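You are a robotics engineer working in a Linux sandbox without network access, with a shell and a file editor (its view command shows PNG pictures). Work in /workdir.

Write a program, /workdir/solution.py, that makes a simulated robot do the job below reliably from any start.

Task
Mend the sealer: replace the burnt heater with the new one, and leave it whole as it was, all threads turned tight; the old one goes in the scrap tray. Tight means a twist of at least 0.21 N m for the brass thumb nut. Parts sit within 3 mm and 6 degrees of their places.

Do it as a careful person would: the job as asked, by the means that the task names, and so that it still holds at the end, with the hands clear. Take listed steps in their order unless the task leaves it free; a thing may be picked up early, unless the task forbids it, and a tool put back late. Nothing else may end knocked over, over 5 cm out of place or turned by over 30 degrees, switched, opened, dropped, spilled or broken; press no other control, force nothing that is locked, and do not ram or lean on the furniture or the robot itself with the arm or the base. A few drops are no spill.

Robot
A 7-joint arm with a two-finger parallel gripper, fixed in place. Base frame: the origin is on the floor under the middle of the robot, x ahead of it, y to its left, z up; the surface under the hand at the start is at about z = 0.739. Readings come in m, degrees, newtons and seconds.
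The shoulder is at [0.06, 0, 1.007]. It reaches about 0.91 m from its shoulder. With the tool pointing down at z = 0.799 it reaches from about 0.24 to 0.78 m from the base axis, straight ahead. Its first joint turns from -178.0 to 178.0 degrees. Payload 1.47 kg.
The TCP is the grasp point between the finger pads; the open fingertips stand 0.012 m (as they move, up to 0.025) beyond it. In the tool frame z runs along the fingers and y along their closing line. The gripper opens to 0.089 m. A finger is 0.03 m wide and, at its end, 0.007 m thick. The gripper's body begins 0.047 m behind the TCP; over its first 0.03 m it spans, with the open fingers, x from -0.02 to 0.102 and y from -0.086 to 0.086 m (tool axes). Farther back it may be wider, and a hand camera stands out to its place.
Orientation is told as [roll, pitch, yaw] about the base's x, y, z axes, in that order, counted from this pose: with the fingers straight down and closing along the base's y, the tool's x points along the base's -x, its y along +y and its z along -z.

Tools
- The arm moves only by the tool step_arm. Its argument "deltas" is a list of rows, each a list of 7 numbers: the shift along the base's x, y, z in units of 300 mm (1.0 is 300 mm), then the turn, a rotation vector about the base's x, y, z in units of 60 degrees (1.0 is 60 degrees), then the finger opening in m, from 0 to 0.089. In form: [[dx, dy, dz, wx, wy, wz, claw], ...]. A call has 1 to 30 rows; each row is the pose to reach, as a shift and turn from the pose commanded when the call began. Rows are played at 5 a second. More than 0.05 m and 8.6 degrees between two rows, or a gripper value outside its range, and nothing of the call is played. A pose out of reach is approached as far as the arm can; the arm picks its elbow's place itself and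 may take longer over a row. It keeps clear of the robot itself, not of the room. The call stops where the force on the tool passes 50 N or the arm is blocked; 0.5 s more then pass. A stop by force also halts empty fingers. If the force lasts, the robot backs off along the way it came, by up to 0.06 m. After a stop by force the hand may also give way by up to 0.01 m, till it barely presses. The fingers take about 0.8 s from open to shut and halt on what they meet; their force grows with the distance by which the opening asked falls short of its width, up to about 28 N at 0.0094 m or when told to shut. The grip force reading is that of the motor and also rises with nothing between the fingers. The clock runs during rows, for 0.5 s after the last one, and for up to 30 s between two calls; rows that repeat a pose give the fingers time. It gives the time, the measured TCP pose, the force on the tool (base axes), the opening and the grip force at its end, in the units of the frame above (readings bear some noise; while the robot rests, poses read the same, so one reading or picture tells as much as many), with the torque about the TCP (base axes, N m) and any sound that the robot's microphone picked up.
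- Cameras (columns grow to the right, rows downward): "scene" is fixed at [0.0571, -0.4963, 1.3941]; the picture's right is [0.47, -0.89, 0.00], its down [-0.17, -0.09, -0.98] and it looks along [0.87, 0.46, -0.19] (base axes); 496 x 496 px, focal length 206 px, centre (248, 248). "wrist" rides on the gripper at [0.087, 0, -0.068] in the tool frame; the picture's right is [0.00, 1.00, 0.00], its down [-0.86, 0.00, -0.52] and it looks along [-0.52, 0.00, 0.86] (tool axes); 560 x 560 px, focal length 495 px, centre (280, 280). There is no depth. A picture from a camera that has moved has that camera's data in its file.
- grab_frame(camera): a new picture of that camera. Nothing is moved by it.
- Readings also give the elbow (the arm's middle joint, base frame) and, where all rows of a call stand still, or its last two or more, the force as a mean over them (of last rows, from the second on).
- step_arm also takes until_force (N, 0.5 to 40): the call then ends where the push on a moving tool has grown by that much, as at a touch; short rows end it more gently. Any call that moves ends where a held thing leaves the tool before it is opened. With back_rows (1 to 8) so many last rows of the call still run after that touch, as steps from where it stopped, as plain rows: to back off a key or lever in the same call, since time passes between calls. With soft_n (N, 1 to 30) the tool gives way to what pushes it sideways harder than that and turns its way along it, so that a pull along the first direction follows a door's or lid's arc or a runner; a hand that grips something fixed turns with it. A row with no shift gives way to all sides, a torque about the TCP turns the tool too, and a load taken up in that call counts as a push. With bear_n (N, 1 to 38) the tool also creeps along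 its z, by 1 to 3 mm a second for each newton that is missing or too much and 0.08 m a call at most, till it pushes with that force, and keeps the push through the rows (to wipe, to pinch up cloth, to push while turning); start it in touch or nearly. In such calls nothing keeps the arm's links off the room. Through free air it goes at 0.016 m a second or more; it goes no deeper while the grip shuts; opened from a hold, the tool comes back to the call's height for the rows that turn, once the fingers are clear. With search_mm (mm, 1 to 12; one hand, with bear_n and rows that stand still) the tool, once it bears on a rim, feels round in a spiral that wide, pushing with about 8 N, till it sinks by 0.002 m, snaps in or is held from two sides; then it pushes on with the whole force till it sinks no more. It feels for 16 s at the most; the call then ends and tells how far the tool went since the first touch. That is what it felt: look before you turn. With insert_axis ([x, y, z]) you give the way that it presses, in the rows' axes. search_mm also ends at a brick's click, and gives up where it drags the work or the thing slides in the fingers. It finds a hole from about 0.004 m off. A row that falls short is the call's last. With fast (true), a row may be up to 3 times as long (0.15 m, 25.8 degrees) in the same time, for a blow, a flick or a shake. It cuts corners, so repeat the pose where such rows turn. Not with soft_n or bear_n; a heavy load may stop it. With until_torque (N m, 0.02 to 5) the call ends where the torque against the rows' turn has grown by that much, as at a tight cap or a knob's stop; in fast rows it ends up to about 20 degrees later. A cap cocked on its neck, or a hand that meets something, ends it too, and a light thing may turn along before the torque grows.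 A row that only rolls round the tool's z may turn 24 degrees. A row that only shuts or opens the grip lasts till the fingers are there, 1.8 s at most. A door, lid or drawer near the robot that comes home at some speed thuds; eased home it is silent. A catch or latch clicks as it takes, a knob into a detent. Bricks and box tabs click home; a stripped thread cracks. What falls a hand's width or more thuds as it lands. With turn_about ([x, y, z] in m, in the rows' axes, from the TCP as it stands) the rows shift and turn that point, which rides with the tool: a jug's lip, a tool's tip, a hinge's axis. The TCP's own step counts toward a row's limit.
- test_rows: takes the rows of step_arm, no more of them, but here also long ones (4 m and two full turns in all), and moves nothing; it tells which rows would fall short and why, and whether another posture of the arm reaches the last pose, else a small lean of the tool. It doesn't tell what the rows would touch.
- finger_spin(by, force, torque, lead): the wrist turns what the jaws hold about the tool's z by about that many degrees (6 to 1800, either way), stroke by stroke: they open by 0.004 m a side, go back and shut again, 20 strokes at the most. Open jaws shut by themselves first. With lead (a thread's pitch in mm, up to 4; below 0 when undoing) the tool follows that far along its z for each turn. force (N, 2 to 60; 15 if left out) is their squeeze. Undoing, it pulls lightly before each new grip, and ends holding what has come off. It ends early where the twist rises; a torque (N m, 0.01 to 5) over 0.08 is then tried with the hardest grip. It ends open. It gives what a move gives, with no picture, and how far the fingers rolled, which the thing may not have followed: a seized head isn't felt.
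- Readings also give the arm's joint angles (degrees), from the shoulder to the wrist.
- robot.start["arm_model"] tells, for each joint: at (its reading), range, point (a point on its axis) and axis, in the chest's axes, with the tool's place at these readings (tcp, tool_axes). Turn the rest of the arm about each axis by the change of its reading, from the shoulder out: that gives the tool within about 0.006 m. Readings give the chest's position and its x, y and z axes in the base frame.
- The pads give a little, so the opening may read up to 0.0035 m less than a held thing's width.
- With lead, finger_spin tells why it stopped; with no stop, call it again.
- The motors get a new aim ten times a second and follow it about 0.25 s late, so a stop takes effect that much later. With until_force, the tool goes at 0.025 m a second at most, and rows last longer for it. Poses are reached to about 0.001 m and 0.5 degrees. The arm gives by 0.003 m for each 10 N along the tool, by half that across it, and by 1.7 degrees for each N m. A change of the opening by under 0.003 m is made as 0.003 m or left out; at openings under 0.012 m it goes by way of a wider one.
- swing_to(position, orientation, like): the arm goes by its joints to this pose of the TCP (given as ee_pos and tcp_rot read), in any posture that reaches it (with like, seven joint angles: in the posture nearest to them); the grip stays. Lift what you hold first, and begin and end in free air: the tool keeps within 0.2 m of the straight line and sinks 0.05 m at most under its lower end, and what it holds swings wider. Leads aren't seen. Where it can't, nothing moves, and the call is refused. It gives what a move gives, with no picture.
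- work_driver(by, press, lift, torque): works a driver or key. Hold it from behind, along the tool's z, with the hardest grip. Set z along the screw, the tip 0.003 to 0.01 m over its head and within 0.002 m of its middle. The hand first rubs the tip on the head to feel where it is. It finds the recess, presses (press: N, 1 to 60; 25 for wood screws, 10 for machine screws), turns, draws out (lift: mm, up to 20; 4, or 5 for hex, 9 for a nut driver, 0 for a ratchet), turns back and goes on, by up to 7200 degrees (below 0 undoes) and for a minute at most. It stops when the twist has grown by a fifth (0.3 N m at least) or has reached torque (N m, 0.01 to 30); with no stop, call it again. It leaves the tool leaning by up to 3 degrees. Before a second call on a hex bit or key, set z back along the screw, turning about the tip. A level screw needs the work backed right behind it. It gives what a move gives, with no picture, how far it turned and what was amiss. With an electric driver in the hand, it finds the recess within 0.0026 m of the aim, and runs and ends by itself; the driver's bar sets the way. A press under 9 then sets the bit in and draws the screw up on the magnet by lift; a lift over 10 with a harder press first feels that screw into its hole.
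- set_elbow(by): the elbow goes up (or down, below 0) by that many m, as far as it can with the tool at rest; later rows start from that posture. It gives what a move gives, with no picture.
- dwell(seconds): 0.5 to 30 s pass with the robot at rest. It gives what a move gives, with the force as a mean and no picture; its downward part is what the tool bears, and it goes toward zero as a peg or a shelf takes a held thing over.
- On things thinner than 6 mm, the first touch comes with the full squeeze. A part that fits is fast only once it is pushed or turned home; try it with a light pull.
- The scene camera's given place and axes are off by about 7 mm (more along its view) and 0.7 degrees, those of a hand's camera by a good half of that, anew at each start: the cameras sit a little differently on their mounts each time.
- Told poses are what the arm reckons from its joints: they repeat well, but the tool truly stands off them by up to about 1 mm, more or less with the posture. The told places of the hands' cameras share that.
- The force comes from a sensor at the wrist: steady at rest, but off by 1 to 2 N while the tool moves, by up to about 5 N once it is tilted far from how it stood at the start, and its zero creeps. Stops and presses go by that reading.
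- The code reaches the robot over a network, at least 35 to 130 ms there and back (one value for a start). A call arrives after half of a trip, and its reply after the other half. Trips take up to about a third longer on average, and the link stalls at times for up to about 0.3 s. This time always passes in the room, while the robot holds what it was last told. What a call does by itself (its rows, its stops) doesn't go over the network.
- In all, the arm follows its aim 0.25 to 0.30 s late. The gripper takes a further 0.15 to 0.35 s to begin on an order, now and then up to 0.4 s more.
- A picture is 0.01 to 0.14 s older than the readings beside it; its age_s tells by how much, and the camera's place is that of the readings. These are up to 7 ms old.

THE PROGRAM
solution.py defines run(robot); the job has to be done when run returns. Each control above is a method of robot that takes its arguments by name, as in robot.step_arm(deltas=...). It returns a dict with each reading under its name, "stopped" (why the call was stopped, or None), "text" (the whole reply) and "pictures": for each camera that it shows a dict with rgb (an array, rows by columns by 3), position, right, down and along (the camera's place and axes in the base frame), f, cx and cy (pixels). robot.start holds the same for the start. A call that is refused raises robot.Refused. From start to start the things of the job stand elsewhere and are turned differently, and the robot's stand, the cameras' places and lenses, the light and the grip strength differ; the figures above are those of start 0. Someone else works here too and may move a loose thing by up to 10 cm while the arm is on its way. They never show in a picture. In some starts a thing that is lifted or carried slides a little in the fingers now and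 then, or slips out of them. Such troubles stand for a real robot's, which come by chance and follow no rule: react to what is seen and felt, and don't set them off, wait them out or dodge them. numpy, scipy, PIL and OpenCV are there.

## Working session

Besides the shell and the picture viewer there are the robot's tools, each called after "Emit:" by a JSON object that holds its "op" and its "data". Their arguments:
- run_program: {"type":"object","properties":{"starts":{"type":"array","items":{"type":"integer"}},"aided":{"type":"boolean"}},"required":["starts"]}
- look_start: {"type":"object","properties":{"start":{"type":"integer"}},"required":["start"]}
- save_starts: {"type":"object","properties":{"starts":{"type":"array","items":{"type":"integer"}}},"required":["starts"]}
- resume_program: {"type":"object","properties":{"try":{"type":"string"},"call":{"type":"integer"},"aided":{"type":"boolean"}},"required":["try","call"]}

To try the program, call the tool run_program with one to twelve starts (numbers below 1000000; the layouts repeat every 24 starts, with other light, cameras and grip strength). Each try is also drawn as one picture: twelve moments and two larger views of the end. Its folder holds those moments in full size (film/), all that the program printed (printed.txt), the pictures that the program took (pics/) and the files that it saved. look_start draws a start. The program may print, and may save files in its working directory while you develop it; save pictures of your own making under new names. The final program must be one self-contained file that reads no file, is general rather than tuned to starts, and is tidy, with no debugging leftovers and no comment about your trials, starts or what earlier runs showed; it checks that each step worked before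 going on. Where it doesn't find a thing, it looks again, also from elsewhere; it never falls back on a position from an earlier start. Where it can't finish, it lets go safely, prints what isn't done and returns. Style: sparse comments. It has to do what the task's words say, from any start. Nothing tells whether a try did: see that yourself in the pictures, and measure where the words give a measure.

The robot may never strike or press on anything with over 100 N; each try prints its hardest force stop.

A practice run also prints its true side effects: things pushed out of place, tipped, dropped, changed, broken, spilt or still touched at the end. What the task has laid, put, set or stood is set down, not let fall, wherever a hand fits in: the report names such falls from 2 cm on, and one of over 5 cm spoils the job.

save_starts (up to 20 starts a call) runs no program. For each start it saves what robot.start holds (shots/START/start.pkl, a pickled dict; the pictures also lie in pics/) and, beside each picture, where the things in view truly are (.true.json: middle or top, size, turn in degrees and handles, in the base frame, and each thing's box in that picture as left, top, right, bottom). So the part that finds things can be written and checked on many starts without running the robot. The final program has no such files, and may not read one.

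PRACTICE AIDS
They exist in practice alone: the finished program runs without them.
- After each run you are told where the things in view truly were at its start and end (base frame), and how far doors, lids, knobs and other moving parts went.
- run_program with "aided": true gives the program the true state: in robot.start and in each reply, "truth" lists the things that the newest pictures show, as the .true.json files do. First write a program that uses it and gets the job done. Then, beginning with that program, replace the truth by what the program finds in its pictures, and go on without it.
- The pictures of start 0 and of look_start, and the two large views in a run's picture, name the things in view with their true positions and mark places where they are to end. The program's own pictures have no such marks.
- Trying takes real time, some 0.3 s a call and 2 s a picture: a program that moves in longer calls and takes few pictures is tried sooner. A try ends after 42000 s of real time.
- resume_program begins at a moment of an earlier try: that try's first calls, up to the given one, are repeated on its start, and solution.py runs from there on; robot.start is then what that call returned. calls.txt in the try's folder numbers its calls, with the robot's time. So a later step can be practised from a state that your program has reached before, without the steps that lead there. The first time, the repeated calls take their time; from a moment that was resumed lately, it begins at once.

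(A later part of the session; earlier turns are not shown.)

```bash
cd /workdir && cat src/c_arm.py src/d_parts.py
```

```text
SHOULDER = np.array([0.06, 0.0, 1.007])
ARM_SPAN, HAND_LENGTH, WRIST_OFFSET = 0.649, 0.2467, 0.076


def azimuth(point):
    return yaw_of(point - SHOULDER)


def spare_reach(tcp, axes):
    to_shoulder = SHOULDER - (tcp - HAND_LENGTH * axes[:, 2])
    along = to_shoulder @ axes[:, 2]
    return ARM_SPAN - np.hypot(along, np.linalg.norm(to_shoulder - along * axes[:, 2]) - WRIST_OFFSET)


def hand_yaw(axes):
    return yaw_of(axes[:, 1]) - 90


def wrist_roll(tcp, axes):
    """About what the last joint reads with the elbow up."""
    return wrap(azimuth(tcp) - hand_yaw(axes) + 180)


def leaned_into_reach(tcp, axes):
    for lean in range(0, 60, 2):
        leaned = turn(heading(azimuth(tcp) - 90) * lean) @ axes
        if spare_reach(tcp, leaned) > 0.012:
            break
    return tcp, leaned


def drawn_into_reach(tcp, axes):
    inward = -heading(azimuth(tcp))
    for distance in np.arange(0, 0.3, 0.003):
        if spare_reach(tcp + inward * distance, axes) > 0.004:
            break
    return tcp + inward * distance, axes


def hand_clearance(tcp, axes, gap, obstacles):
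    """Least distance from the fingers, and from the rest of the hand, to the obstacle points."""
    local = (obstacles - tcp) @ axes
    local[:, 1] = np.abs(local[:, 1])
    tip, inner = tip_length(gap), gap / 2
    boxes = np.array([[[-0.015, inner, tip - 0.035], [0.015, inner + 0.011, tip]],
                      [[-0.02, inner, -0.06], [0.02, max(0.06, inner + 0.042), tip - 0.035]],
                      [[-0.04, 0.0, -0.3], [0.04, 0.06, -0.077]],
                      [[-0.02, 0.0, -0.14], [0.11, 0.045, -0.047]]])
    outside = np.maximum(boxes[:, None, 0] - local, local - boxes[:, None, 1])
    distances = (np.linalg.norm(outside.clip(0), axis=-1) + outside.max(-1).clip(None, 0)).min(1)
    return distances[0], distances[1:].min()


def path_between(start, end, step=0.04, angle=8.0):
    """Poses along a straight line that turn the way round which the last joint allows."""
    (a, a_axes), (b, b_axes) = start, end
    spin = azimuth(b) - azimuth(a) - wrist_roll(b, b_axes) + wrist_roll(a, a_axes)
    tilt = turn_between(a_axes, turn(-UP * spin) @ b_axes)
    count = int(max(np.linalg.norm(b - a) / step, np.linalg.norm(tilt + UP * spin) / angle)) + 1
    return [(a + (b - a) * t, turn(UP * spin * t) @ turn(tilt * t) @ a_axes)
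            for t in np.arange(1, count + 1) / count]


class Arm:
    """Absolute moves on top of the robot's relative ones."""

    def __init__(self, robot):
        self.robot = robot
        self.mount = np.zeros(6)
        self.claw = OPEN
        self.read(robot.start)
        self.aim, self.aim_axes = self.tcp, self.axes

    def read(self, reply):
        self.tcp = np.array(reply["ee_pos"], float)
        self.axes = Rotation.from_euler("xyz", reply["tcp_rot"], degrees=True).as_matrix() @ DOWN
        self.force = np.array(reply.get("mean force", reply["wrist_force"]), float)
        self.torque = np.array(reply["torque"], float)
        self.gap = reply["finger_gap"]
        self.joints = reply["joint angles"]

    def follow(self, poses, rest=0, **options):
        """Play these poses; gives the reason if the robot stopped on the way."""
        poses = list(poses) + [poses[-1]] * rest
        while poses:
            rows = []
            for tcp, axes in poses[:30]:
                spin = turn_between(self.aim_axes, axes)
                if np.linalg.norm(spin) > 150:
                    break
                rows.append([*map(float, (tcp - self.aim) / 0.3), *map(float, spin / 60), self.claw])
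            reply = self.robot.step_arm(deltas=rows, **options)
            self.read(reply)
            self.aim, self.aim_axes = poses[len(rows) - 1]
            poses = poses[len(rows):]
            short = np.linalg.norm(self.aim - self.tcp) > 0.012 or self.aim_axes[:, 2] @ self.axes[:, 2] < 0.995
            if reply["stopped"] or short:
                self.aim, self.aim_axes = self.tcp, self.axes
                return reply["stopped"] or "the arm fell short"
        return None

    def move(self, tcp=None, axes=None, step=0.04, angle=8.0, rest=0, **options):
        end = (self.aim if tcp is None else tcp, self.aim_axes if axes is None else axes)
        return self.follow(path_between((self.aim, self.aim_axes), end, step, angle), rest, **options)

    def travel(self, tcp=None, axes=None, **options):
        stopped = self.move(tcp, axes, **options)
        if stopped:
            raise Failure(f"a move was stopped ({stopped})")

    def jaws(self, opening):
        self.claw = float(min(opening, OPEN))
        self.follow([(self.aim, self.aim_axes)])

    def swing(self, tcp, axes):
        """Go by the joints, into the posture with the elbow up."""
        angles = Rotation.from_matrix(axes @ DOWN).as_euler("xyz", degrees=True)
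        like = [azimuth(tcp), 10.0, 0.0, 75.0, 0.0, 75.0, wrist_roll(tcp, axes)]
        reply = self.robot.swing_to(position=tcp.tolist(), orientation=angles.tolist(), like=like)
        self.read(reply)
        self.aim, self.aim_axes = self.tcp, self.axes

    @property
    def wound_up(self):
        return abs(self.joints[2]) > 80

    def raise_elbow(self):
        if abs(self.joints[2]) > 45:
            self.read(self.robot.set_elbow(by=0.25))

    def look(self):
        reply = self.robot.grab_frame(camera="wrist")
        return View(reply["pictures"]["wrist"], self.tcp, self.axes, self.gap, self.mount)


def joined(*outlines):
    return tuple(np.concatenate(part) for part in zip(*outlines))


def hole(outline, x=0.0, sunk=0.0):
    return outline[0] + [x, 0.0, -sunk], -outline[1]


# size: length, breadth, height; width: across the grip; depth: of the fingertips below the top;
# outline, face, colour: how the top looks; period: the turn after which it is the same again, 0 if round;
# plain: the score from which a sighting counts.
Kind = namedtuple("Kind", "size width depth outline face colour period plain", defaults=(0.5,))
NUT = Kind((0.03, 0.03, 0.015), 0.0295, 0.0125, joined(circle(NUT_RIM, 60), hole(circle(0.004, 16))),
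           circle(0.009, 12)[0], is_brass, 0)
UPTURNED = NUT._replace(depth=0.0135, outline=joined(circle(0.0085, 40), hole(circle(0.004, 16))),
                        face=circle(0.0065, 12)[0], plain=0.25)
COLLAR = Kind((0.032, 0.032, 0.012), 0.032, 0.01, joined(circle(0.0157, 60), hole(circle(0.0115, 40))),
              circle(0.0137, 16)[0], is_brass, 0)
WHEEL = Kind((0.068, 0.068, 0.027), 0.036, 0.0125,
             joined(circle(0.0177, 60), hole(polygon(circle(0.0112, 6)[0][:, :2], 0.0016))),
             circle(0.0145, 16)[0], is_grey, 60)
HEATER = Kind((0.055, 0.055, 0.022), 0.055, 0.015, joined(circle(0.027, 72), hole(circle(0.011, 36))),
              circle(0.019, 16)[0], is_red, 0)
BURNT = HEATER._replace(colour=is_dark, plain=0.38)
BRIDGE = Kind((0.228, 0.028, 0.01), 0.028, 0.0085,
              joined(rectangle(0.228, 0.0274, 0.006),
                     *(hole(circle(0.0066, 24), u, 0.001) for u in (-SHAFT_U, SHAFT_U)),
                     *(hole(circle(0.0046, 16), u, 0.001) for u in (-STUD_U, STUD_U))),
              lattice([-0.08, -0.06, 0.0, 0.06, 0.08], [-0.007, 0.007], [0.0]), is_grey, 180)
EDGEWAYS = Kind((0.228, 0.01, 0.028), 0.01, 0.008, rectangle(0.228, 0.01, 0.004),
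                lattice(np.linspace(-0.1, 0.1, 9), [0.0], [0.0]), is_grey, 180, 0.8)
TRAY = Kind((0.12, 0.1, 0.03), 0.0, 0.0, rectangle(0.12, 0.1, 0.006),
            lattice([-0.045, 0.0, 0.045], [-0.035, 0.0, 0.035], [0.0]), is_yellow, 180)
TRAY_FLOOR = 0.004

Sighting = namedtuple("Sighting", "score place yaw")


class Part:
    """A loose thing: `place` is the middle of its top, `seat` where that is in the sealer."""

    def __init__(self, name, kind, seat=None, seat_yaw=0.0, pin_top=None, fitted=True):
        self.name, self.kind = name, kind
        self.seat, self.seat_yaw, self.pin_top = seat, seat_yaw, pin_top
        self.place, self.yaw = (seat if fitted else None), seat_yaw
        self.fitted, self.lost = fitted, not fitted
        self.false_leads, self.slides = [], 0

    @property
    def seated(self):
        # The deeper a seat lies, the more steeply it is seen and the less sure is its height.
        return self.fitted and self.place[2] - self.seat[2] < 0.0025 + 0.05 * (self.pin_top - self.seat[2])

    def disturbed(self, place):
        self.place, self.lost, self.false_leads = place, True, []

    def missed(self, reason):
        """Note that the part is not as it seemed; gives the failure to raise."""
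        self.lost = True
        self.false_leads.append(self.place)
        return Failure(f"the {self.name} {reason}")


class Hold:
    """How a part sits in the fingers."""

    def __init__(self, part, arm):
        tcp, axes = arm.tcp, arm.axes
        self.part, self.width = part, arm.gap
        self.offset = (part.place - tcp) @ axes * [1, 0, 1]
        self.lean = np.degrees(np.arccos(min(1.0, -axes[2, 2])))
        yaw = part.yaw
        if part.kind is not WHEEL and part.kind is not NUT:
            yaw += wrap(hand_yaw(axes) - yaw, part.kind.period or 360)
        self.axes = axes.T @ turn(UP * yaw)

    def pose(self, place, yaw):
        """The hand's pose that puts the part level at this place."""
        axes = turn(UP * yaw) @ self.axes.T
        return place - axes @ self.offset, axes


def body_points(kind, place, yaw):
    length, breadth, height = kind.size
    if kind is TRAY:
        rim = np.concatenate([rectangle(length, breadth, 0.008)[0], rectangle(0.108, 0.088, 0.004)[0]])
    else:
        rim = circle(length / 2, 24)[0] if length == breadth else rectangle(length, breadth, 0.008)[0]
    rim = place + rim @ turn(UP * yaw).T
    return np.concatenate([rim - UP * height * share for share in (0.0, 0.5, 1.0)])


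def sealer_points(sealer):
    local = [rectangle(0.285, 0.108, 0.008)[0] + UP * 0.006]
    local += [rectangle(0.232, 0.08, 0.008)[0] + UP * height for height in (0.024, BASE_TOP)]
    local.append(rectangle(0.228, 0.028, 0.008)[0] + UP * BRIDGE_TOP)
    for side in (-1, 1):
        local += [circle(0.034, 24)[0] + [side * SHAFT_U, 0, height] for height in (0.06, 0.085)]
        local += [circle(0.015, 10)[0] + [side * STUD_U, 0, height] for height in np.linspace(0.06, STUD_TOP, 6)]
    return sealer.points(np.concatenate(local))


def find_part(view, kind, centre, half):
    """Sightings of a level part whose top is as high as centre, the best first."""
    cell = np.clip(np.linalg.norm(centre - view.eye) / view.focal * 1.3, half / 200, None)
    yaws = np.arange(0, kind.period, np.clip(np.degrees(2.5 * cell / kind.size[0]), 1.5, 4)) if kind.period else (0.0,)
    sightings = []
    for score, place, yaw in match_outline(view, kind.outline, kind.face, kind.colour, centre, half,
                                           max(cell, kind.size[0] / 150), yaws):
        place, yaw, _ = fit_outline(view, kind.outline, place, yaw, bool(kind.period), 0.001 + kind.size[0] / 150)
        sightings.append(Sighting(score, place, yaw))
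    return sightings


def find_marks(view, sealer, rough):
    """(u, height, pixel, weight) of the nuts that show in a picture and, unless rough, of the bearings."""
    marks = [(u, NUT_TOP, NUT_RIM, 1.0) for u in (-STUD_U, STUD_U)]
    if not rough:
        marks += [(u, BRIDGE_TOP, BEARING_RIM, 0.4) for u in (-SHAFT_U, SHAFT_U)]
    for u, height, radius, weight in marks:
        place = sealer.at(u, 0, height)
        if rough:
            found = [nut for rise in (-0.012, 0.0, 0.012) for nut in find_part(view, NUT, place + UP * rise, 0.035)
                     if nut.score > NUT.plain]
            if not found:
                continue
            place = max(found, key=lambda nut: nut.score).place
        place, _, share = fit_outline(view, circle(radius), place, span=0.0008)
        if share > 0.6 and view.sample(place + circle(radius)[0])[1].mean() > 0.75:
            yield u, height, view.project(place), weight


def calibrate(views, sealer, mount, height_known=False):
    """Fit the camera's seat and the sealer's pose to the nuts and bearings; gives the error in pixels."""
    bench, doubt = sealer.origin[2], 0.0001 if height_known else 0.015

    def misfit(state, sightings):
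        mount[:], sealer.origin[:], sealer.yaw = state[:6], state[6:9], state[9]
        seen = [(view.project(sealer.at(u, 0, height)) - pixel) * weight
                for view, u, height, pixel, weight in sightings]
        return np.concatenate(seen + [state[:3] / 0.006, state[3:6] / 0.6, [(state[8] - bench) / doubt]])

    for rough in (True, False):
        marks = [(view, *mark) for view in views for mark in find_marks(view, sealer, rough)]
        if len(marks) < max(2, len(views) - 1):
            return np.inf
        fit = least_squares(misfit, [*mount, *sealer.origin, sealer.yaw], loss="soft_l1", args=(marks,),
                            x_scale=[0.001] * 3 + [0.3] * 3 + [0.001] * 3 + [0.3])
        errors = misfit(fit.x, marks)[:2 * len(marks)]
    return np.sqrt(np.mean(errors ** 2))


def find_patches(view, kind, height, known):
    """Unexplained patches of about a part's colour and size: the place and the pixels of each."""
    level, red, blue = np.median(view.rgb), view.rgb[..., 0], view.rgb[..., 2]
    tinted = kind.colour(view.rgb)
    if kind is BURNT:
        tinted &= (red > 1.2 * blue + 2) | (red < 0.2 * level)
    mask = (tinted | (red > 1.5 * blue + 2)) & (np.abs(view.rgb - level).max(-1) > 0.4 * level)
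    mask &= (view.cover == View.CLEAR) & ~ndimage.binary_dilation(view.shade(known), iterations=2)
    labels = ndimage.label(ndimage.binary_opening(ndimage.binary_closing(mask, iterations=2)))[0]
    patches = []
    for label in np.flatnonzero(np.bincount(labels.ravel())[1:] > 60) + 1:
        pixels = np.argwhere(labels == label)[:, ::-1]
        place = view.ground(pixels.mean(0), height)
        scale = (place - view.eye) @ view.axes[:, 2] / view.focal / kind.size[0]
        narrow, wide = np.sort(cv2.minAreaRect(pixels.astype(np.int32))[1]) * scale
        if narrow > 0.25 and 0.6 < wide < 1.4 and tinted[labels == label].mean() > 0.2:
            patches.append((place, pixels))
    return patches


def fit_solid(kind, sights, place, bench):
    """Middle and axis of the round part that shows these patches, or None."""
    radius, half = kind.size[0] / 2, kind.size[2] / 2
    rings = [(radius, half), (radius, -half)]
    if kind is NUT:
        rings = [(radius, half), (radius, half - 0.01), (0.0085, -half)]
    body = np.concatenate([circle(size, 36)[0] + UP * height for size, height in rings])
    directions = circle(1.0, 24)[0][:, :2].T
    extents = [(pixels @ directions).max(0) for _, pixels in sights]

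    def pose(state):
        axes = turn(UP * state[3]) @ turn([0.0, state[4], 0.0])
        return at_height(state, max(state[2], bench - (body @ axes[2]).min())), axes

    def misfit(state):
        middle, axes = pose(state)
        return np.concatenate([(view.project(middle + body @ axes.T) @ directions).max(0) - extent
                               for (view, _), extent in zip(sights, extents)])

    start = at_height(place, bench + radius + 0.004)
    fits = [least_squares(misfit, [*start, yaw, tilt], loss="soft_l1", x_scale=[0.001] * 3 + [4, 4], max_nfev=30)
            for yaw in range(10, 360, 60) for tilt in (30, 90, 150)]
    best = min(fits, key=lambda fit: fit.cost)
    middle, axes = pose(best.x)
    return (middle, axes[:, 2]) if np.median(np.abs(best.fun)) < 2.5 else None


def grasp_pose(kind, place, yaw, lean):
    """The hand's pose with the fingers' lowest corner at the part's gripping depth."""
    axes = hand_axes(yaw, lean)
    depth = min(kind.depth + 0.00025 * lean, kind.size[2] - 0.0015, max(kind.depth, kind.size[2] - 0.0025))
    corner = place - UP * depth + heading(yaw) * 0.015 * np.cos(np.radians(lean)) * (1 - lean / 70)
    return corner - axes @ [-0.015, 0.0, tip_length(kind.width)], axes


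def rim_pose(kind, middle, yaw, lean):
    """The hand's pose with the fingertips just past the middle of a part that does not lie flat."""
    axes = hand_axes(yaw, lean)
    return middle - axes[:, 2] * (tip_length(kind.size[0]) - kind.size[2] / 3), axes
```

```bash
cd /workdir && cat src/e_place.py src/f_hand.py
```

```text
# Distance and height from the shoulder, the hand's lean and the directions, for each sweep over the bench.
SWEEPS = [(0.61, 0.26, 34, range(-82, 63, 24)), (0.52, 0.27, 18, range(-96, 97, 24)),
          (0.6, 0.2, 48, range(-84, 85, 24))]
CAMERA, GAZE = np.array([0.087, 0.0, -0.068]), np.array([-0.52, 0.0, 0.86])
FAINT = 0.25

Option = namedtuple("Option", "cost tcp axes place yaw lean", defaults=(None, None, None))


class Workplace:
    """What is known of the bench, and how to look and move about it."""

    def __init__(self, robot):
        self.arm = Arm(robot)
        self.sealer = self.bench = self.hold = None
        self.leaflet = np.zeros((0, 3))
        self.fixtures, self.parts = [], []

    @property
    def held(self):
        return self.hold and self.hold.part

    def held_place(self):
        return self.arm.tcp + self.arm.axes @ self.hold.offset

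    def obstacles(self, without=None):
        loose = [body_points(part.kind, part.place, part.yaw) for part in self.parts
                 if not (part.fitted or part.lost) and part not in (without, self.held)]
        return np.concatenate(self.fixtures + loose)

    def best_pose(self, options, gap, obstacles, rise=0.04):
        """The cheapest option that is in reach and leaves the hand room, or None."""
        best = None
        for option in sorted(options, key=lambda option: option.cost):
            cost, tcp, axes = option[:3]
            if best and cost >= best.cost:
                break
            reach = min(spare_reach(tcp, axes), spare_reach(tcp + UP * rise, axes))
            roll = abs(wrist_roll(tcp, axes))
            wrist_too_low = axes[2, 2] > -0.6 and not 45 < roll < 115
            if reach < 0.005 or np.hypot(*tcp[:2]) < 0.26 or roll > 165 or wrist_too_low:
                continue
            fingers, body = hand_clearance(tcp, axes, gap, obstacles)
            if fingers < 0.001 or body < 0.004:
                continue
            cost += 400 * max(0, 0.008 - fingers) + 150 * max(0, 0.025 - body)
            cost += 150 * max(0, 0.02 - reach) + max(0, roll - 130) / 25
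            if not best or cost < best.cost:
                best = option._replace(cost=cost)
        return best

    def room_at(self, tcp, axes, obstacles):
        gap = max(self.arm.gap, self.arm.claw)
        room = min(hand_clearance(tcp, axes, gap, obstacles))
        if self.hold:
            size = np.array(self.held.kind.size)
            local = (obstacles - tcp - axes @ self.hold.offset) @ axes @ self.hold.axes + UP * size[2] / 2
            room = min(room, np.linalg.norm((np.abs(local) - size / 2).clip(0), axis=1).min())
        if len(self.leaflet):
            room = min(room, min(hand_clearance(tcp, axes, gap, self.leaflet)) - 0.015)
        return room

    def go_over(self, tcp, axes):
        """Rise, cross above everything on the bench and come down to a pose in free air."""
        arm = self.arm
        if arm.wound_up:
            self.stand_clear()
        hang = 0.045 if self.hold and self.held.kind is WHEEL else 0.035
        low = max(arm.aim[2], tcp[2], self.sealer.origin[2] + 0.045 + hang)
        high = max(low, self.sealer.origin[2] + STUD_TOP + 0.012 + hang)
        obstacles = self.obstacles()
        best, best_room = None, -np.inf
        for height, inward in ((low, 0.0), (high, 0.0), (high, 0.07), (high, 0.15), (high + 0.05, 0.25)):
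            ends = [(at_height(arm.aim, height), arm.aim_axes), (at_height(tcp, height), axes)]
            inner = [(point - heading(azimuth(point)) * np.clip(np.hypot(*point[:2]) - 0.5, 0, inward), turned)
                     for point, turned in ends] if inward else []
            stops = [(arm.aim, arm.aim_axes), ends[0], *inner, ends[1], (tcp, axes)]
            for index in (1, -2):
                stops[index] = drawn_into_reach(*stops[index])
            legs = [path_between(a, b) for a, b in zip(stops, stops[1:])]
            room = min(min(self.room_at(*pose, obstacles), 10 * spare_reach(*pose))
                       for leg in legs[1:-1] for pose in leg)
            if room > best_room:
                best, best_room = legs, room
            if room > (0.03 if height < high else 0.009):
                break
        stopped = arm.follow([pose for leg in best for pose in leg + leg[-1:]])
        if stopped:
            raise Failure(f"a move was stopped ({stopped})")
        arm.raise_elbow()

    def stand_clear(self):
        """Draw the hand up and in, and unwind the shoulder there if it has turned itself round."""
        arm = self.arm
        direction = azimuth(arm.tcp)
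        tcp, axes = SHOULDER + heading(direction) * 0.47 + UP * 0.08, hand_axes(direction + 180)
        arm.move(*drawn_into_reach(at_height(arm.aim, tcp[2]), arm.aim_axes))
        arm.move(tcp, axes)
        if arm.wound_up or np.linalg.norm(arm.tcp - tcp) > 0.02:
            arm.swing(tcp, axes)

    def sweep(self, distance, height, lean, directions):
        arm, views = self.arm, []
        start = azimuth(arm.tcp)
        approach = self.go_over if self.bench else arm.swing
        approach(SHOULDER + heading(start) * 0.5 + UP * 0.24, hand_axes(start + 180, 20))
        for direction in directions[::1 if start < np.mean(directions) else -1]:
            arm.swing(SHOULDER + heading(direction) * distance + UP * height, hand_axes(direction + 180, lean))
            arm.move()
            views.append(arm.look())
        return views

    def look_at(self, point, distance, spin=0, lean=30):
        """Pictures of a point from above: one, or none if the camera cannot get there."""
        direction, options = azimuth(point), []
        for slant in range(-30, 50, 5):
            axes = turn(heading(direction - 90) * slant) @ hand_axes(direction + 180 + spin, lean)
            tcp = point - axes @ (CAMERA + distance * GAZE)
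            options.append(Option(abs(slant) / 10 + 40 * max(0, spare_reach(tcp, axes) - 0.22), tcp, axes))
        best = self.best_pose(options, OPEN, self.obstacles(), 0.0)
        if not best:
            return []
        self.arm.claw = OPEN
        self.go_over(best.tcp, best.axes)
        return [self.arm.look()]

    def note(self, part, sighting):
        part.place, part.lost = sighting.place, False
        if part.kind.period:
            part.yaw += wrap(sighting.yaw - part.yaw, part.kind.period)

    def sight(self, part, half, least):
        """Correct a part's place by a new picture."""
        view = self.arm.look()
        if self.hold:
            view.cover[view.shade([body_points(self.held.kind, self.held_place(), 0.0)])] = View.HIDDEN
        found = find_part(view, part.kind, part.place, half)
        if not found or found[0].score < least:
            raise part.missed("is not where it was")
        self.note(part, found[0])
        boss = find_part(view, UPTURNED, part.place, 0.008) if part.kind is NUT else []
        if boss and boss[0].score > 0.41:
            part.kind, part.place = UPTURNED, boss[0].place

    def sight_on_pin(self, part, view, heights, least):
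        """Look for a part on its shaft or stud, at about these heights above its seat."""
        sightings = []
        for height in heights:
            for found in find_part(view, part.kind, part.seat + UP * height, 0.006)[:1]:
                ray = found.place - view.eye
                place = view.eye + ray * ((part.seat - view.eye)[:2] @ ray[:2]) / (ray[:2] @ ray[:2])
                if found.score > least and np.linalg.norm((place - part.seat)[:2]) < 0.003:
                    sightings.append(found._replace(place=part.seat + UP * max(0.0, place[2] - part.seat[2])))
        if sightings:
            self.note(part, max(sightings, key=lambda found: found.score))
        return bool(sightings)

    def recognise(self, part, views):
        """Take the likeliest sighting of a loose part in these pictures, if there is one."""
        others = [other.place for other in self.parts
                  if not (other.name == part.name or other.lost or part.kind is TRAY or other.kind is TRAY)]
        best, best_score = None, part.kind.plain
        for view in views:
            centre = view.ground(view.middle, self.sealer.origin[2] + part.kind.size[2])
            hidden = view.shade(self.fixtures)
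            for found in find_part(view, part.kind, centre, 0.65 * np.linalg.norm(centre - view.eye)):
                doubts = sum(is_near(found.place, [place]) for place in part.false_leads[-2:])
                column, row = view.project(found.place).astype(int).clip(0, len(hidden) - 1)
                unlikely = hidden[row, column] or self.bench.margin(found.place) < 0.01
                score = found.score - 0.1 * doubts - 0.4 * is_near(found.place, others) - 0.25 * unlikely
                if score > best_score:
                    best, best_score = found, score
        if best:
            self.note(part, best)
        return bool(best)

    def search(self, part):
        """Sets of pictures in which a lost part may show, from ever farther off."""
        if part.place is not None:
            below = at_height(part.place, self.sealer.origin[2])
            for distance, spin in ((0.32, 0), (0.4, 70), (0.4, -70)):
                yield self.look_at(below, distance, spin)
        for sweep in SWEEPS:
            yield self.sweep(*sweep)

    def patches(self, part, view):
        """Patches that could be a coloured or black part in any pose, leaving out known things of a like colour."""
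        known = [body_points(other.kind, other.place, other.yaw) for other in self.parts
                 if not (other.lost or other is part or other.kind.colour is is_grey)]
        stack = np.concatenate([circle(0.03, 24)[0] + UP * BASE_TOP, circle(0.026, 24)[0] + UP * BRIDGE_TOP])
        known += [self.sealer.points(stack + [u, 0, 0]) for u in (-SHAFT_U, SHAFT_U)] + [self.leaflet]
        if part.kind is BURNT:
            known.append(self.sealer.points(rectangle(0.285, 0.108, 0.008)[0]))
        found = find_patches(view, part.kind, self.sealer.origin[2] + 0.02, known)
        return [(place, pixels) for place, pixels in found if self.bench.margin(place) > 0.01]

    def inspect(self, part, place):
        """Middle and axis of a round part near this place, by looks from three sides; or None."""
        sights = []
        for spin, lean in ((-80, 5), (0, 30), (80, 5)):
            for view in self.look_at(place, 0.26, spin, lean):
                sights += [(view, pixels) for seen, pixels in self.patches(part, view)
                           if np.linalg.norm(seen - place) < 0.035][:1]
        return fit_solid(part.kind, sights, place, self.sealer.origin[2]) if len(sights) > 1 else None

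    def measure_sealer(self, aside):
        """Fix the sealer's pose and the camera's seat from close by; gives a picture of its front."""
        arm, sealer, views = self.arm, self.sealer, []
        left, right = hand_axes(sealer.yaw + 90), hand_axes(sealer.yaw - 90)

        def look_from(axes, *stands):
            for u, back, height in stands:
                arm.travel(*leaned_into_reach(sealer.at(u, back - aside, height), axes), rest=2)
                views.append(arm.look())
            if len(views) > 1 and calibrate(views, sealer, arm.mount) > 1.5:
                raise Failure("the sealer could not be measured")

        for middle in np.linspace(azimuth(arm.tcp), azimuth(sealer.origin), 3)[1:]:
            arm.swing(SHOULDER + heading(middle) * 0.55 + UP * 0.2, hand_axes(middle + 180, 20))
        look_from(turn(heading(sealer.yaw - 90) * 42) @ left, (-0.06, -0.16, 0.23))
        arm.swing(*leaned_into_reach(sealer.at(-0.04, -0.03, 0.27), left))
        look_from(left, (-0.055, -0.01, 0.27))
        look_from(left, (-STUD_U, 0, 0.185), (STUD_U, 0, 0.185))
        for axes in (left, right):
            arm.travel(*leaned_into_reach(sealer.at(0.04, -0.05, 0.27), axes))
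        look_from(right, (0.05, -0.01, 0.27), (STUD_U, 0, 0.185), (-STUD_U, 0, 0.185))
        self.feel_bridge(right)
        if calibrate(views[1:], sealer, arm.mount, height_known=True) > 1.0:
            raise Failure("the bridge was not felt where it was seen")
        return views[0]

    def feel_bridge(self, axes):
        """Take the sealer's height from a touch on its bridge."""
        arm, sealer = self.arm, self.sealer
        arm.claw = 0.0
        arm.travel(sealer.at(0, 0, 0.185), axes)
        arm.travel(sealer.at(0, 0, BRIDGE_TOP + tip_length(0) + 0.014), step=0.02, rest=1)
        if not arm.move(arm.aim - UP * 0.028, step=0.0008, until_force=3):
            raise Failure("the bridge was not felt")
        sealer.origin[2] = arm.tcp[2] - tip_length(0) - BRIDGE_TOP - 0.0003
        arm.travel(sealer.at(0, 0, 0.185), axes)
        arm.claw = OPEN
        arm.travel(sealer.at(0, -0.06, 0.2))


LEANS = (0, 6, 12, 18, 25, 32, 40, 48)
SEAT_LEANS = LEANS[:4]
STEEP, TIPPING = 60, 30
ABOVE_SEALER = 0.178
PITCH, THREAD = 0.00125, 0.0075
SNUG_TWIST, LEAST_TWIST, FINAL_TWIST = 0.15, 0.28, 0.34
# A nut is set on at this turn from its first pose, give or take whole facets, so as to seat without catching.
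NUT_START, FACET = 33, 30


class Handler(Workplace):
    """Picks, carries, fits and turns parts."""

    def close_on(self, part, tolerance=0.003):
        arm = self.arm
        arm.jaws(0.0)
        if abs(arm.gap - part.kind.width) > tolerance:
            raise part.missed("was not gripped")
        self.hold = Hold(part, arm)

    def let_go(self, slack):
        width, self.hold = self.hold.width, None
        self.arm.jaws(width + slack)

    def rise(self, height):
        arm = self.arm
        top = max(arm.aim[2], self.sealer.origin[2] + height)
        arm.travel(*drawn_into_reach(at_height(arm.aim, top), arm.aim_axes), step=0.015, rest=1)

    def reach_down(self, part, tcp, axes):
        arm = self.arm
        above = max(part.pin_top, part.place[2]) if part.fitted else part.place[2]
        arm.claw = part.kind.width + 0.016
        arm.travel(tcp + UP * (above - part.place[2] + 0.025), axes, step=0.03, rest=1)
        if arm.move(tcp, step=0.004, until_force=6):
            raise part.missed("left no room for the fingers")

    def hover_over_seat(self, part):
        self.arm.claw = OPEN
        tcp = at_height(part.seat, self.sealer.origin[2] + ABOVE_SEALER + 0.007)
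        self.go_over(*leaned_into_reach(tcp, hand_axes(part.seat_yaw)))

    def locate(self, part, rounds=3):
        """Find a loose part; one that lies askew, or where a pick has failed, is first laid out properly."""
        tried = []
        for views in self.search(part):
            seen = self.recognise(part, views)
            awkward = rounds and part.kind is not TRAY and (not seen or is_near(part.place, part.false_leads))
            if awkward and self.lay_out(part, views, seen, tried):
                return self.locate(part, rounds - 1)
            if seen:
                return
        part.false_leads = []
        raise Failure(f"the {part.name} was not found")
< truncated lines 302-370 >
...part):
        for force in (18, 32):
            if self.pull(part.pin_top + part.kind.size[2] + 0.006 - self.held_place()[2], 0.003, force):
                part.fitted = False
                return
            if not self.still_held():
                break
        raise part.missed("did not come off")

    def lift_off(self, part):
        self.hover_over_seat(part)
        self.reach_down(part, *grasp_pose(part.kind, part.place, part.seat_yaw, 0))
        self.close_on(part)
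        self.draw_off(part)

    def still_held(self):
        return self.arm.gap > self.hold.width - 0.005

    def has_slid(self, tolerance):
        place = self.held_place()
        found = find_part(self.arm.look(), self.held.kind, place, 0.012)
        return not found or np.linalg.norm(found[0].place - place) > tolerance

    def check_hold(self, tolerance):
        part = self.held
        if self.has_slid(tolerance + 0.0005 * part.slides):
            part.slides += 1
            raise Failure(f"the {part.name} slid in the fingers")

    def set_down(self, option, slack=0.016):
        arm, part = self.arm, self.held
        self.go_over(option.tcp + UP * 0.04, option.axes)
        slid = self.has_slid(0.003)
        touched = arm.move(option.tcp + UP * (0.015 if slid else 0.005), step=0.005, until_force=5)
        if touched and not slid and self.still_held():
            self.fixtures.append(np.array([option.place - UP * part.kind.size[2]]))
            raise Failure(f"something is in the way of the {part.name}")
        touched = touched or arm.move(option.tcp - UP * 0.012, step=0.001, until_force=4)
        if not touched or not self.still_held():
            raise Failure(f"the {part.name} was not set down")
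        part.place, part.yaw = option.place, option.yaw
        self.let_go(slack)
        arm.travel(option.tcp + UP * 0.05, step=0.02)

    def free_places(self, part, obstacles):
        """Places on the bench with room for this part, each with a cost."""
        tree = cKDTree(obstacles[:, :2])
        for u, back in lattice(np.arange(-0.34, 0.35, 0.02), np.arange(-0.26, 0.01, 0.02)):
            place = self.sealer.at(u, back, part.kind.size[2])
            rim = np.vstack([body_points(part.kind, place, part.seat_yaw)[::3], place])
            room, edge = tree.query(rim[:, :2])[0].min(), self.bench.margin(rim).min()
            if room < 0.025 or edge < 0.02:
                continue
            cost = 5 * np.linalg.norm(place - part.seat) + 20 * max(0, np.hypot(*place[:2]) - 0.68)
            yield place, cost + 60 * max(0, 0.055 - room) + 20 * max(0, 0.14 - edge)

    def lay_aside(self):
        part, obstacles, options = self.held, self.obstacles(), []
        for place, cost in self.free_places(part, obstacles):
            for spin in (0,) if part.kind is BRIDGE else range(-135, 181, 45):
                tcp, axes = self.hold.pose(place, part.seat_yaw + spin)
                twist = abs(wrap(hand_yaw(axes) - part.seat_yaw))
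                options.append(Option(cost + twist / 100, tcp, axes, place, part.seat_yaw + spin))
        best = self.best_pose(options, OPEN, obstacles)
        if not best:
            raise Failure(f"there is no room for the {part.name}")
        self.set_down(best)

    def put_tilted(self, part, offset, height, leans, slack):
        """Lower a part, with its middle at this offset in the hand, onto a place with room for these leans."""
        arm, obstacles, options = self.arm, self.obstacles(part), []
        gap = arm.gap + 0.02
        for place, cost in sorted(self.free_places(part, obstacles), key=lambda free: free[1])[:120]:
            middle = place + UP * (height - part.kind.size[2])
            for yaw in azimuth(place) + np.array([-110, -80, 80, 110]):
                twist = abs(wrap(yaw - hand_yaw(arm.axes)))
                first, *later = [Option(cost + twist / 100, middle - axes @ offset, axes, middle, yaw)
                                 for axes in (hand_axes(yaw, lean) for lean in leans)]
                if all(self.best_pose([option], gap, obstacles) for option in later):
                    options.append(first)
        best = self.best_pose(options, gap, obstacles)
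        if not best:
            raise Failure(f"there is no room to turn the {part.name}")
        self.go_over(best.tcp + UP * 0.04, best.axes)
        part.place = best.place
        arm.travel(best.tcp + UP * 0.01, step=0.012, rest=1)
        if not arm.move(best.tcp - UP * 0.03, step=0.001, until_force=3):
            raise Failure(f"the {part.name} was not set down")
        part.lost = True
        self.let_go(slack)
        arm.travel(arm.aim + UP * 0.002)
        return best

    def tip_down(self, part, middle, lean):
        """Grip the part whose middle is between the fingers and put it down with the hand at this lean."""
        arm = self.arm
        arm.jaws(0.0)
        part.place = at_height(middle, self.sealer.origin[2] + part.kind.size[2])
        if arm.gap < 0.008:
            raise Failure(f"the {part.name} was not gripped")
        self.hold = Hold(part, arm)
        offset = (middle - arm.tcp) @ arm.axes * [1, 0, 1]
        arm.travel(arm.aim + UP * 0.03, step=0.015)
        self.put_tilted(part, offset, part.kind.size[0] / 2, [lean], 0.02)
        arm.travel(arm.aim + UP * 0.05, step=0.02)

    def lay_flat(self, part, middle, axis):
        """Take a tilted part to a free place, and turn it as level as the grip allows."""
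        options = []
        for spin in range(0, 360, 15):
            yaw, oblique = yaw_of(axis) + spin, spin % 90 > 0 and abs(axis[2]) < 0.97
            tilt = wrap(np.degrees(np.arctan2(axis @ heading(yaw), axis[2])) - 30, 180) + 30
            for lean in (-20, -10, *LEANS):
                last = np.clip(lean - tilt, -TIPPING, TIPPING)
                upright = (hand_axes(yaw, last) @ hand_axes(yaw, lean).T @ axis)[2]
                cost = abs(lean) / 30 + 12 * (1 - abs(upright)) + (upright < 0) + 18 * oblique
                for shift in (0 * UP, UP * 0.003, heading(yaw) * 0.007, heading(yaw) * -0.007):
                    pose = rim_pose(part.kind, middle + shift, yaw, lean)
                    options.append(Option(cost + 2 * shift.any(), *pose, lean=last))
        opening = part.kind.size[0] + 0.014
        best = self.best_pose(options, opening, self.obstacles(part), 0.05)
        if not best:
            raise Failure(f"the hand cannot get at the {part.name}")
        self.feel_down(best.tcp, best.axes, opening)
        self.tip_down(part, middle, best.lean)

    def turn_over(self):
        """Right the held nut: stand it on its rim, grip it anew and tip it onto its boss."""
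        nut = self.held
        disc = self.hold.offset - 0.01 * self.hold.axes[:, 2]
        stood = self.put_tilted(nut, disc, NUT.size[0] / 2, [STEEP - 90, TIPPING], 0.007)
        nut.kind = NUT
        self.arm.travel(*rim_pose(NUT, stood.place, stood.yaw, TIPPING), angle=6, rest=2)
        self.tip_down(nut, stood.place, -TIPPING)
        self.locate(nut)

    def best_grasp(self, part, leans):
        leans = {STEEP: 0.0} if part.kind is UPTURNED else leans
        yaws = part.yaw + np.arange(0, 360, 180 if part.kind.period == 180 else 15)
        options = [Option(abs(wrap(yaw - part.seat_yaw)) / 100 + leans.get(lean, 8 + lean / 15),
                          *grasp_pose(part.kind, part.place, yaw, lean)) for yaw in yaws for lean in {*LEANS, *leans}]
        return self.best_pose(options, part.kind.width + 0.016, self.obstacles(part), 0.06)

    def plan_grasp(self, part, leans):
        best = self.best_grasp(part, leans)
        if not best:
            raise part.missed("is out of the hand's reach")
        return best.tcp, best.axes

    def pick_up(self, part, leans):
        arm = self.arm
        for _ in range(3):
            tcp, axes = self.plan_grasp(part, leans)
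            arm.claw = OPEN
            self.go_over(tcp + UP * 0.06, axes)
            kind, place, yaw = part.kind, part.place, part.yaw
            self.sight(part, 0.04, kind.plain)
            if part.kind is kind and np.linalg.norm(part.place - place) < 0.004 and abs(part.yaw - yaw) < 5:
                break
        self.reach_down(part, tcp + part.place - place, turn(UP * (part.yaw - yaw)) @ axes)
        self.close_on(part)
        self.hold = None
        self.sight(part, 0.006, FAINT)
        self.hold = Hold(part, arm)
        arm.travel(arm.aim + UP * 0.03, step=0.015)

    def take(self, part, leans):
        """Get a part in hand with one of these leans (each with a cost), by way of the bench if need be."""
        for _ in range(5):
            if self.held is not part:
                if part.fitted:
                    self.lift_off(part)
                else:
                    self.pick_up(part, leans)
            wanted = [STEEP] if part.kind is UPTURNED else leans
            if all(abs(self.hold.lean - lean) > 2.5 for lean in wanted):
                self.lay_aside()
            elif part.kind is UPTURNED:
                self.turn_over()
            else:
                return
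        raise Failure(f"no grip on the {part.name} suits where it has to go")

    def slide_on(self, part, yaw, short=0.0):
        """Lower the held part over its shaft or stud, to its seat or that much short of it."""
        arm = self.arm
        tcp, axes = self.hold.pose(part.seat + UP * short, yaw)
        clear = tcp + UP * (part.pin_top + part.kind.size[2] - part.seat[2] - short + 0.014)
        self.go_over(clear, axes)
        self.check_hold(0.0013)
        arm.travel(clear - UP * 0.01, step=0.005)
        for force in (8, 12, 16):
            arm.move(at_height(arm.aim, tcp[2] - 0.005), step=0.0012, until_force=force)
            if not self.still_held():
                break
            if arm.tcp[2] < tcp[2] + 0.002:
                part.place, part.yaw, part.fitted = self.held_place(), yaw, True
                return
            arm.move(rest=2, bear_n=8, search_mm=3)
            arm.aim = arm.tcp
        arm.move(at_height(arm.aim, clear[2]), step=0.003, until_force=25)
        raise Failure(f"the {part.name} did not go on")

    def turning_range(self, nut):
        """The least lean, and the widest range of hand yaws, with which this nut can be turned."""
        middle = azimuth(nut.seat) + 180
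        spins = np.arange(-110, 111, 10)
        best = None
        for lean in SEAT_LEANS:
            free = []
            for spin in spins:
                tcp, axes = grasp_pose(NUT, nut.seat, middle + spin, lean)
                room = min(hand_clearance(tcp, axes, 0.04, self.leaflet)) if len(self.leaflet) else 1.0
                free.append(spare_reach(tcp + UP * 0.03, axes) > 0.006 and room > 0.012)
            labels, count = ndimage.label(free)
            if count:
                span = spins[labels == np.bincount(labels)[1:].argmax() + 1]
                if best is None or np.ptp(span) > best[2] - best[1]:
                    best = (lean, middle + span[0], middle + span[-1])
                if np.ptp(span) >= 100:
                    break
        if best is None or best[2] - best[1] < 40:
            raise Failure(f"the {nut.name} is out of reach")
        return best

    def yaw_at(self, nut, axes):
        """A hand's yaw, counted from the middle of the wrist's range."""
        middle = azimuth(nut.seat) + 180
        return middle + wrap(hand_yaw(axes) - middle)

    def stroke(self, nut, lean, end, rise=0.0, pace=None, **options):
        """Turn the hand about the stud to this yaw while the nut rises that far."""
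        arm = self.arm
        pace = pace or (8.0 if lean else 20.0)
        start = self.yaw_at(nut, arm.aim_axes)
        place = at_height(nut.seat, nut.place[2])
        steps = np.linspace(0, 1, int(abs(end - start) / pace) + 2)
        poses = [grasp_pose(NUT, place + UP * rise * t, start + (end - start) * t, lean) for t in steps]
        stopped = arm.follow(poses, fast=pace > 8.5, **options)
        if self.hold:
            turned = self.yaw_at(nut, arm.aim_axes) - start
            nut.place, nut.yaw = place + UP * (rise and rise * turned / (end - start)), nut.yaw + turned
        return stopped

    def regrip(self, nut, lean, yaw):
        """Take a new grip at this yaw; gives the twist that the empty hand reads there."""
        self.let_go(0.009)
        if self.stroke(nut, lean, yaw):
            raise Failure(f"the hand met something at the {nut.name}")
        idle_twist = self.twist_on(nut)
        self.close_on(nut)
        return idle_twist

    def twist_on(self, nut):
        arm = self.arm
        return (arm.torque + np.cross(arm.tcp - nut.seat, arm.force))[2]

    def grip_on_stud(self, nut, lean, yaw):
        tcp, axes = grasp_pose(NUT, nut.place, yaw, lean)
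        self.go_over(tcp + UP * 0.03, axes)
        self.reach_down(nut, tcp, axes)
        self.close_on(nut)

    def unscrew(self, nut):
        lean, low, high = self.turning_range(nut)
        self.grip_on_stud(nut, lean, low)
        self.stroke(nut, lean, low + 20, pace=4)
        for _ in range(int(12 * 360 / (high - low))):
            left = nut.seat[2] + THREAD + 0.0005 - nut.place[2]
            self.stroke(nut, lean, high, min(PITCH * (high - low) / 360, left))
            if nut.place[2] > nut.seat[2] + THREAD and self.pull(0.009, 0.001, 6):
                return self.draw_off(nut)
            self.regrip(nut, lean, low)
        raise nut.missed("did not come off")

    def screw_down(self, nut, lean, low, high, degrees):
        """Run the held nut that far down its thread, slowly near the end; tells whether it got snug before."""
        end = nut.yaw - degrees
        for _ in range(int(degrees / (high - low)) + 4):
            start, height = self.yaw_at(nut, self.arm.aim_axes), nut.place[2] - nut.seat[2]
            angle = min(start - low, nut.yaw - end)
            drop = min(PITCH * angle / 360, height)
            near = height - drop < 0.002
            pace, limit = (5, SNUG_TWIST) if near else (None, 2 * SNUG_TWIST)
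            if self.stroke(nut, lean, start - angle, -drop, pace, until_torque=limit) and near:
                return True
            if nut.yaw < end + 10:
                break
            self.regrip(nut, lean, high)
        return False

    def tighten(self, nut, lean, start):
        """Turn on in small steps up to the final twist, or as far as the fingers can before they slip."""
        idle_twist = self.regrip(nut, lean, start)
        twists = []
        for yaw in start - np.arange(2, 41, 2):
            if self.stroke(nut, lean, yaw, pace=3):
                raise nut.missed("jolted the hand")
            twists.append(self.twist_on(nut) - idle_twist)
            if sum(twists[-3:]) / 3 > FINAL_TWIST:
                return True
            if len(twists) > 5 and np.mean(twists) < 0.08:
                return False
        return np.mean(sorted(twists)[-4:]) > LEAST_TWIST
```

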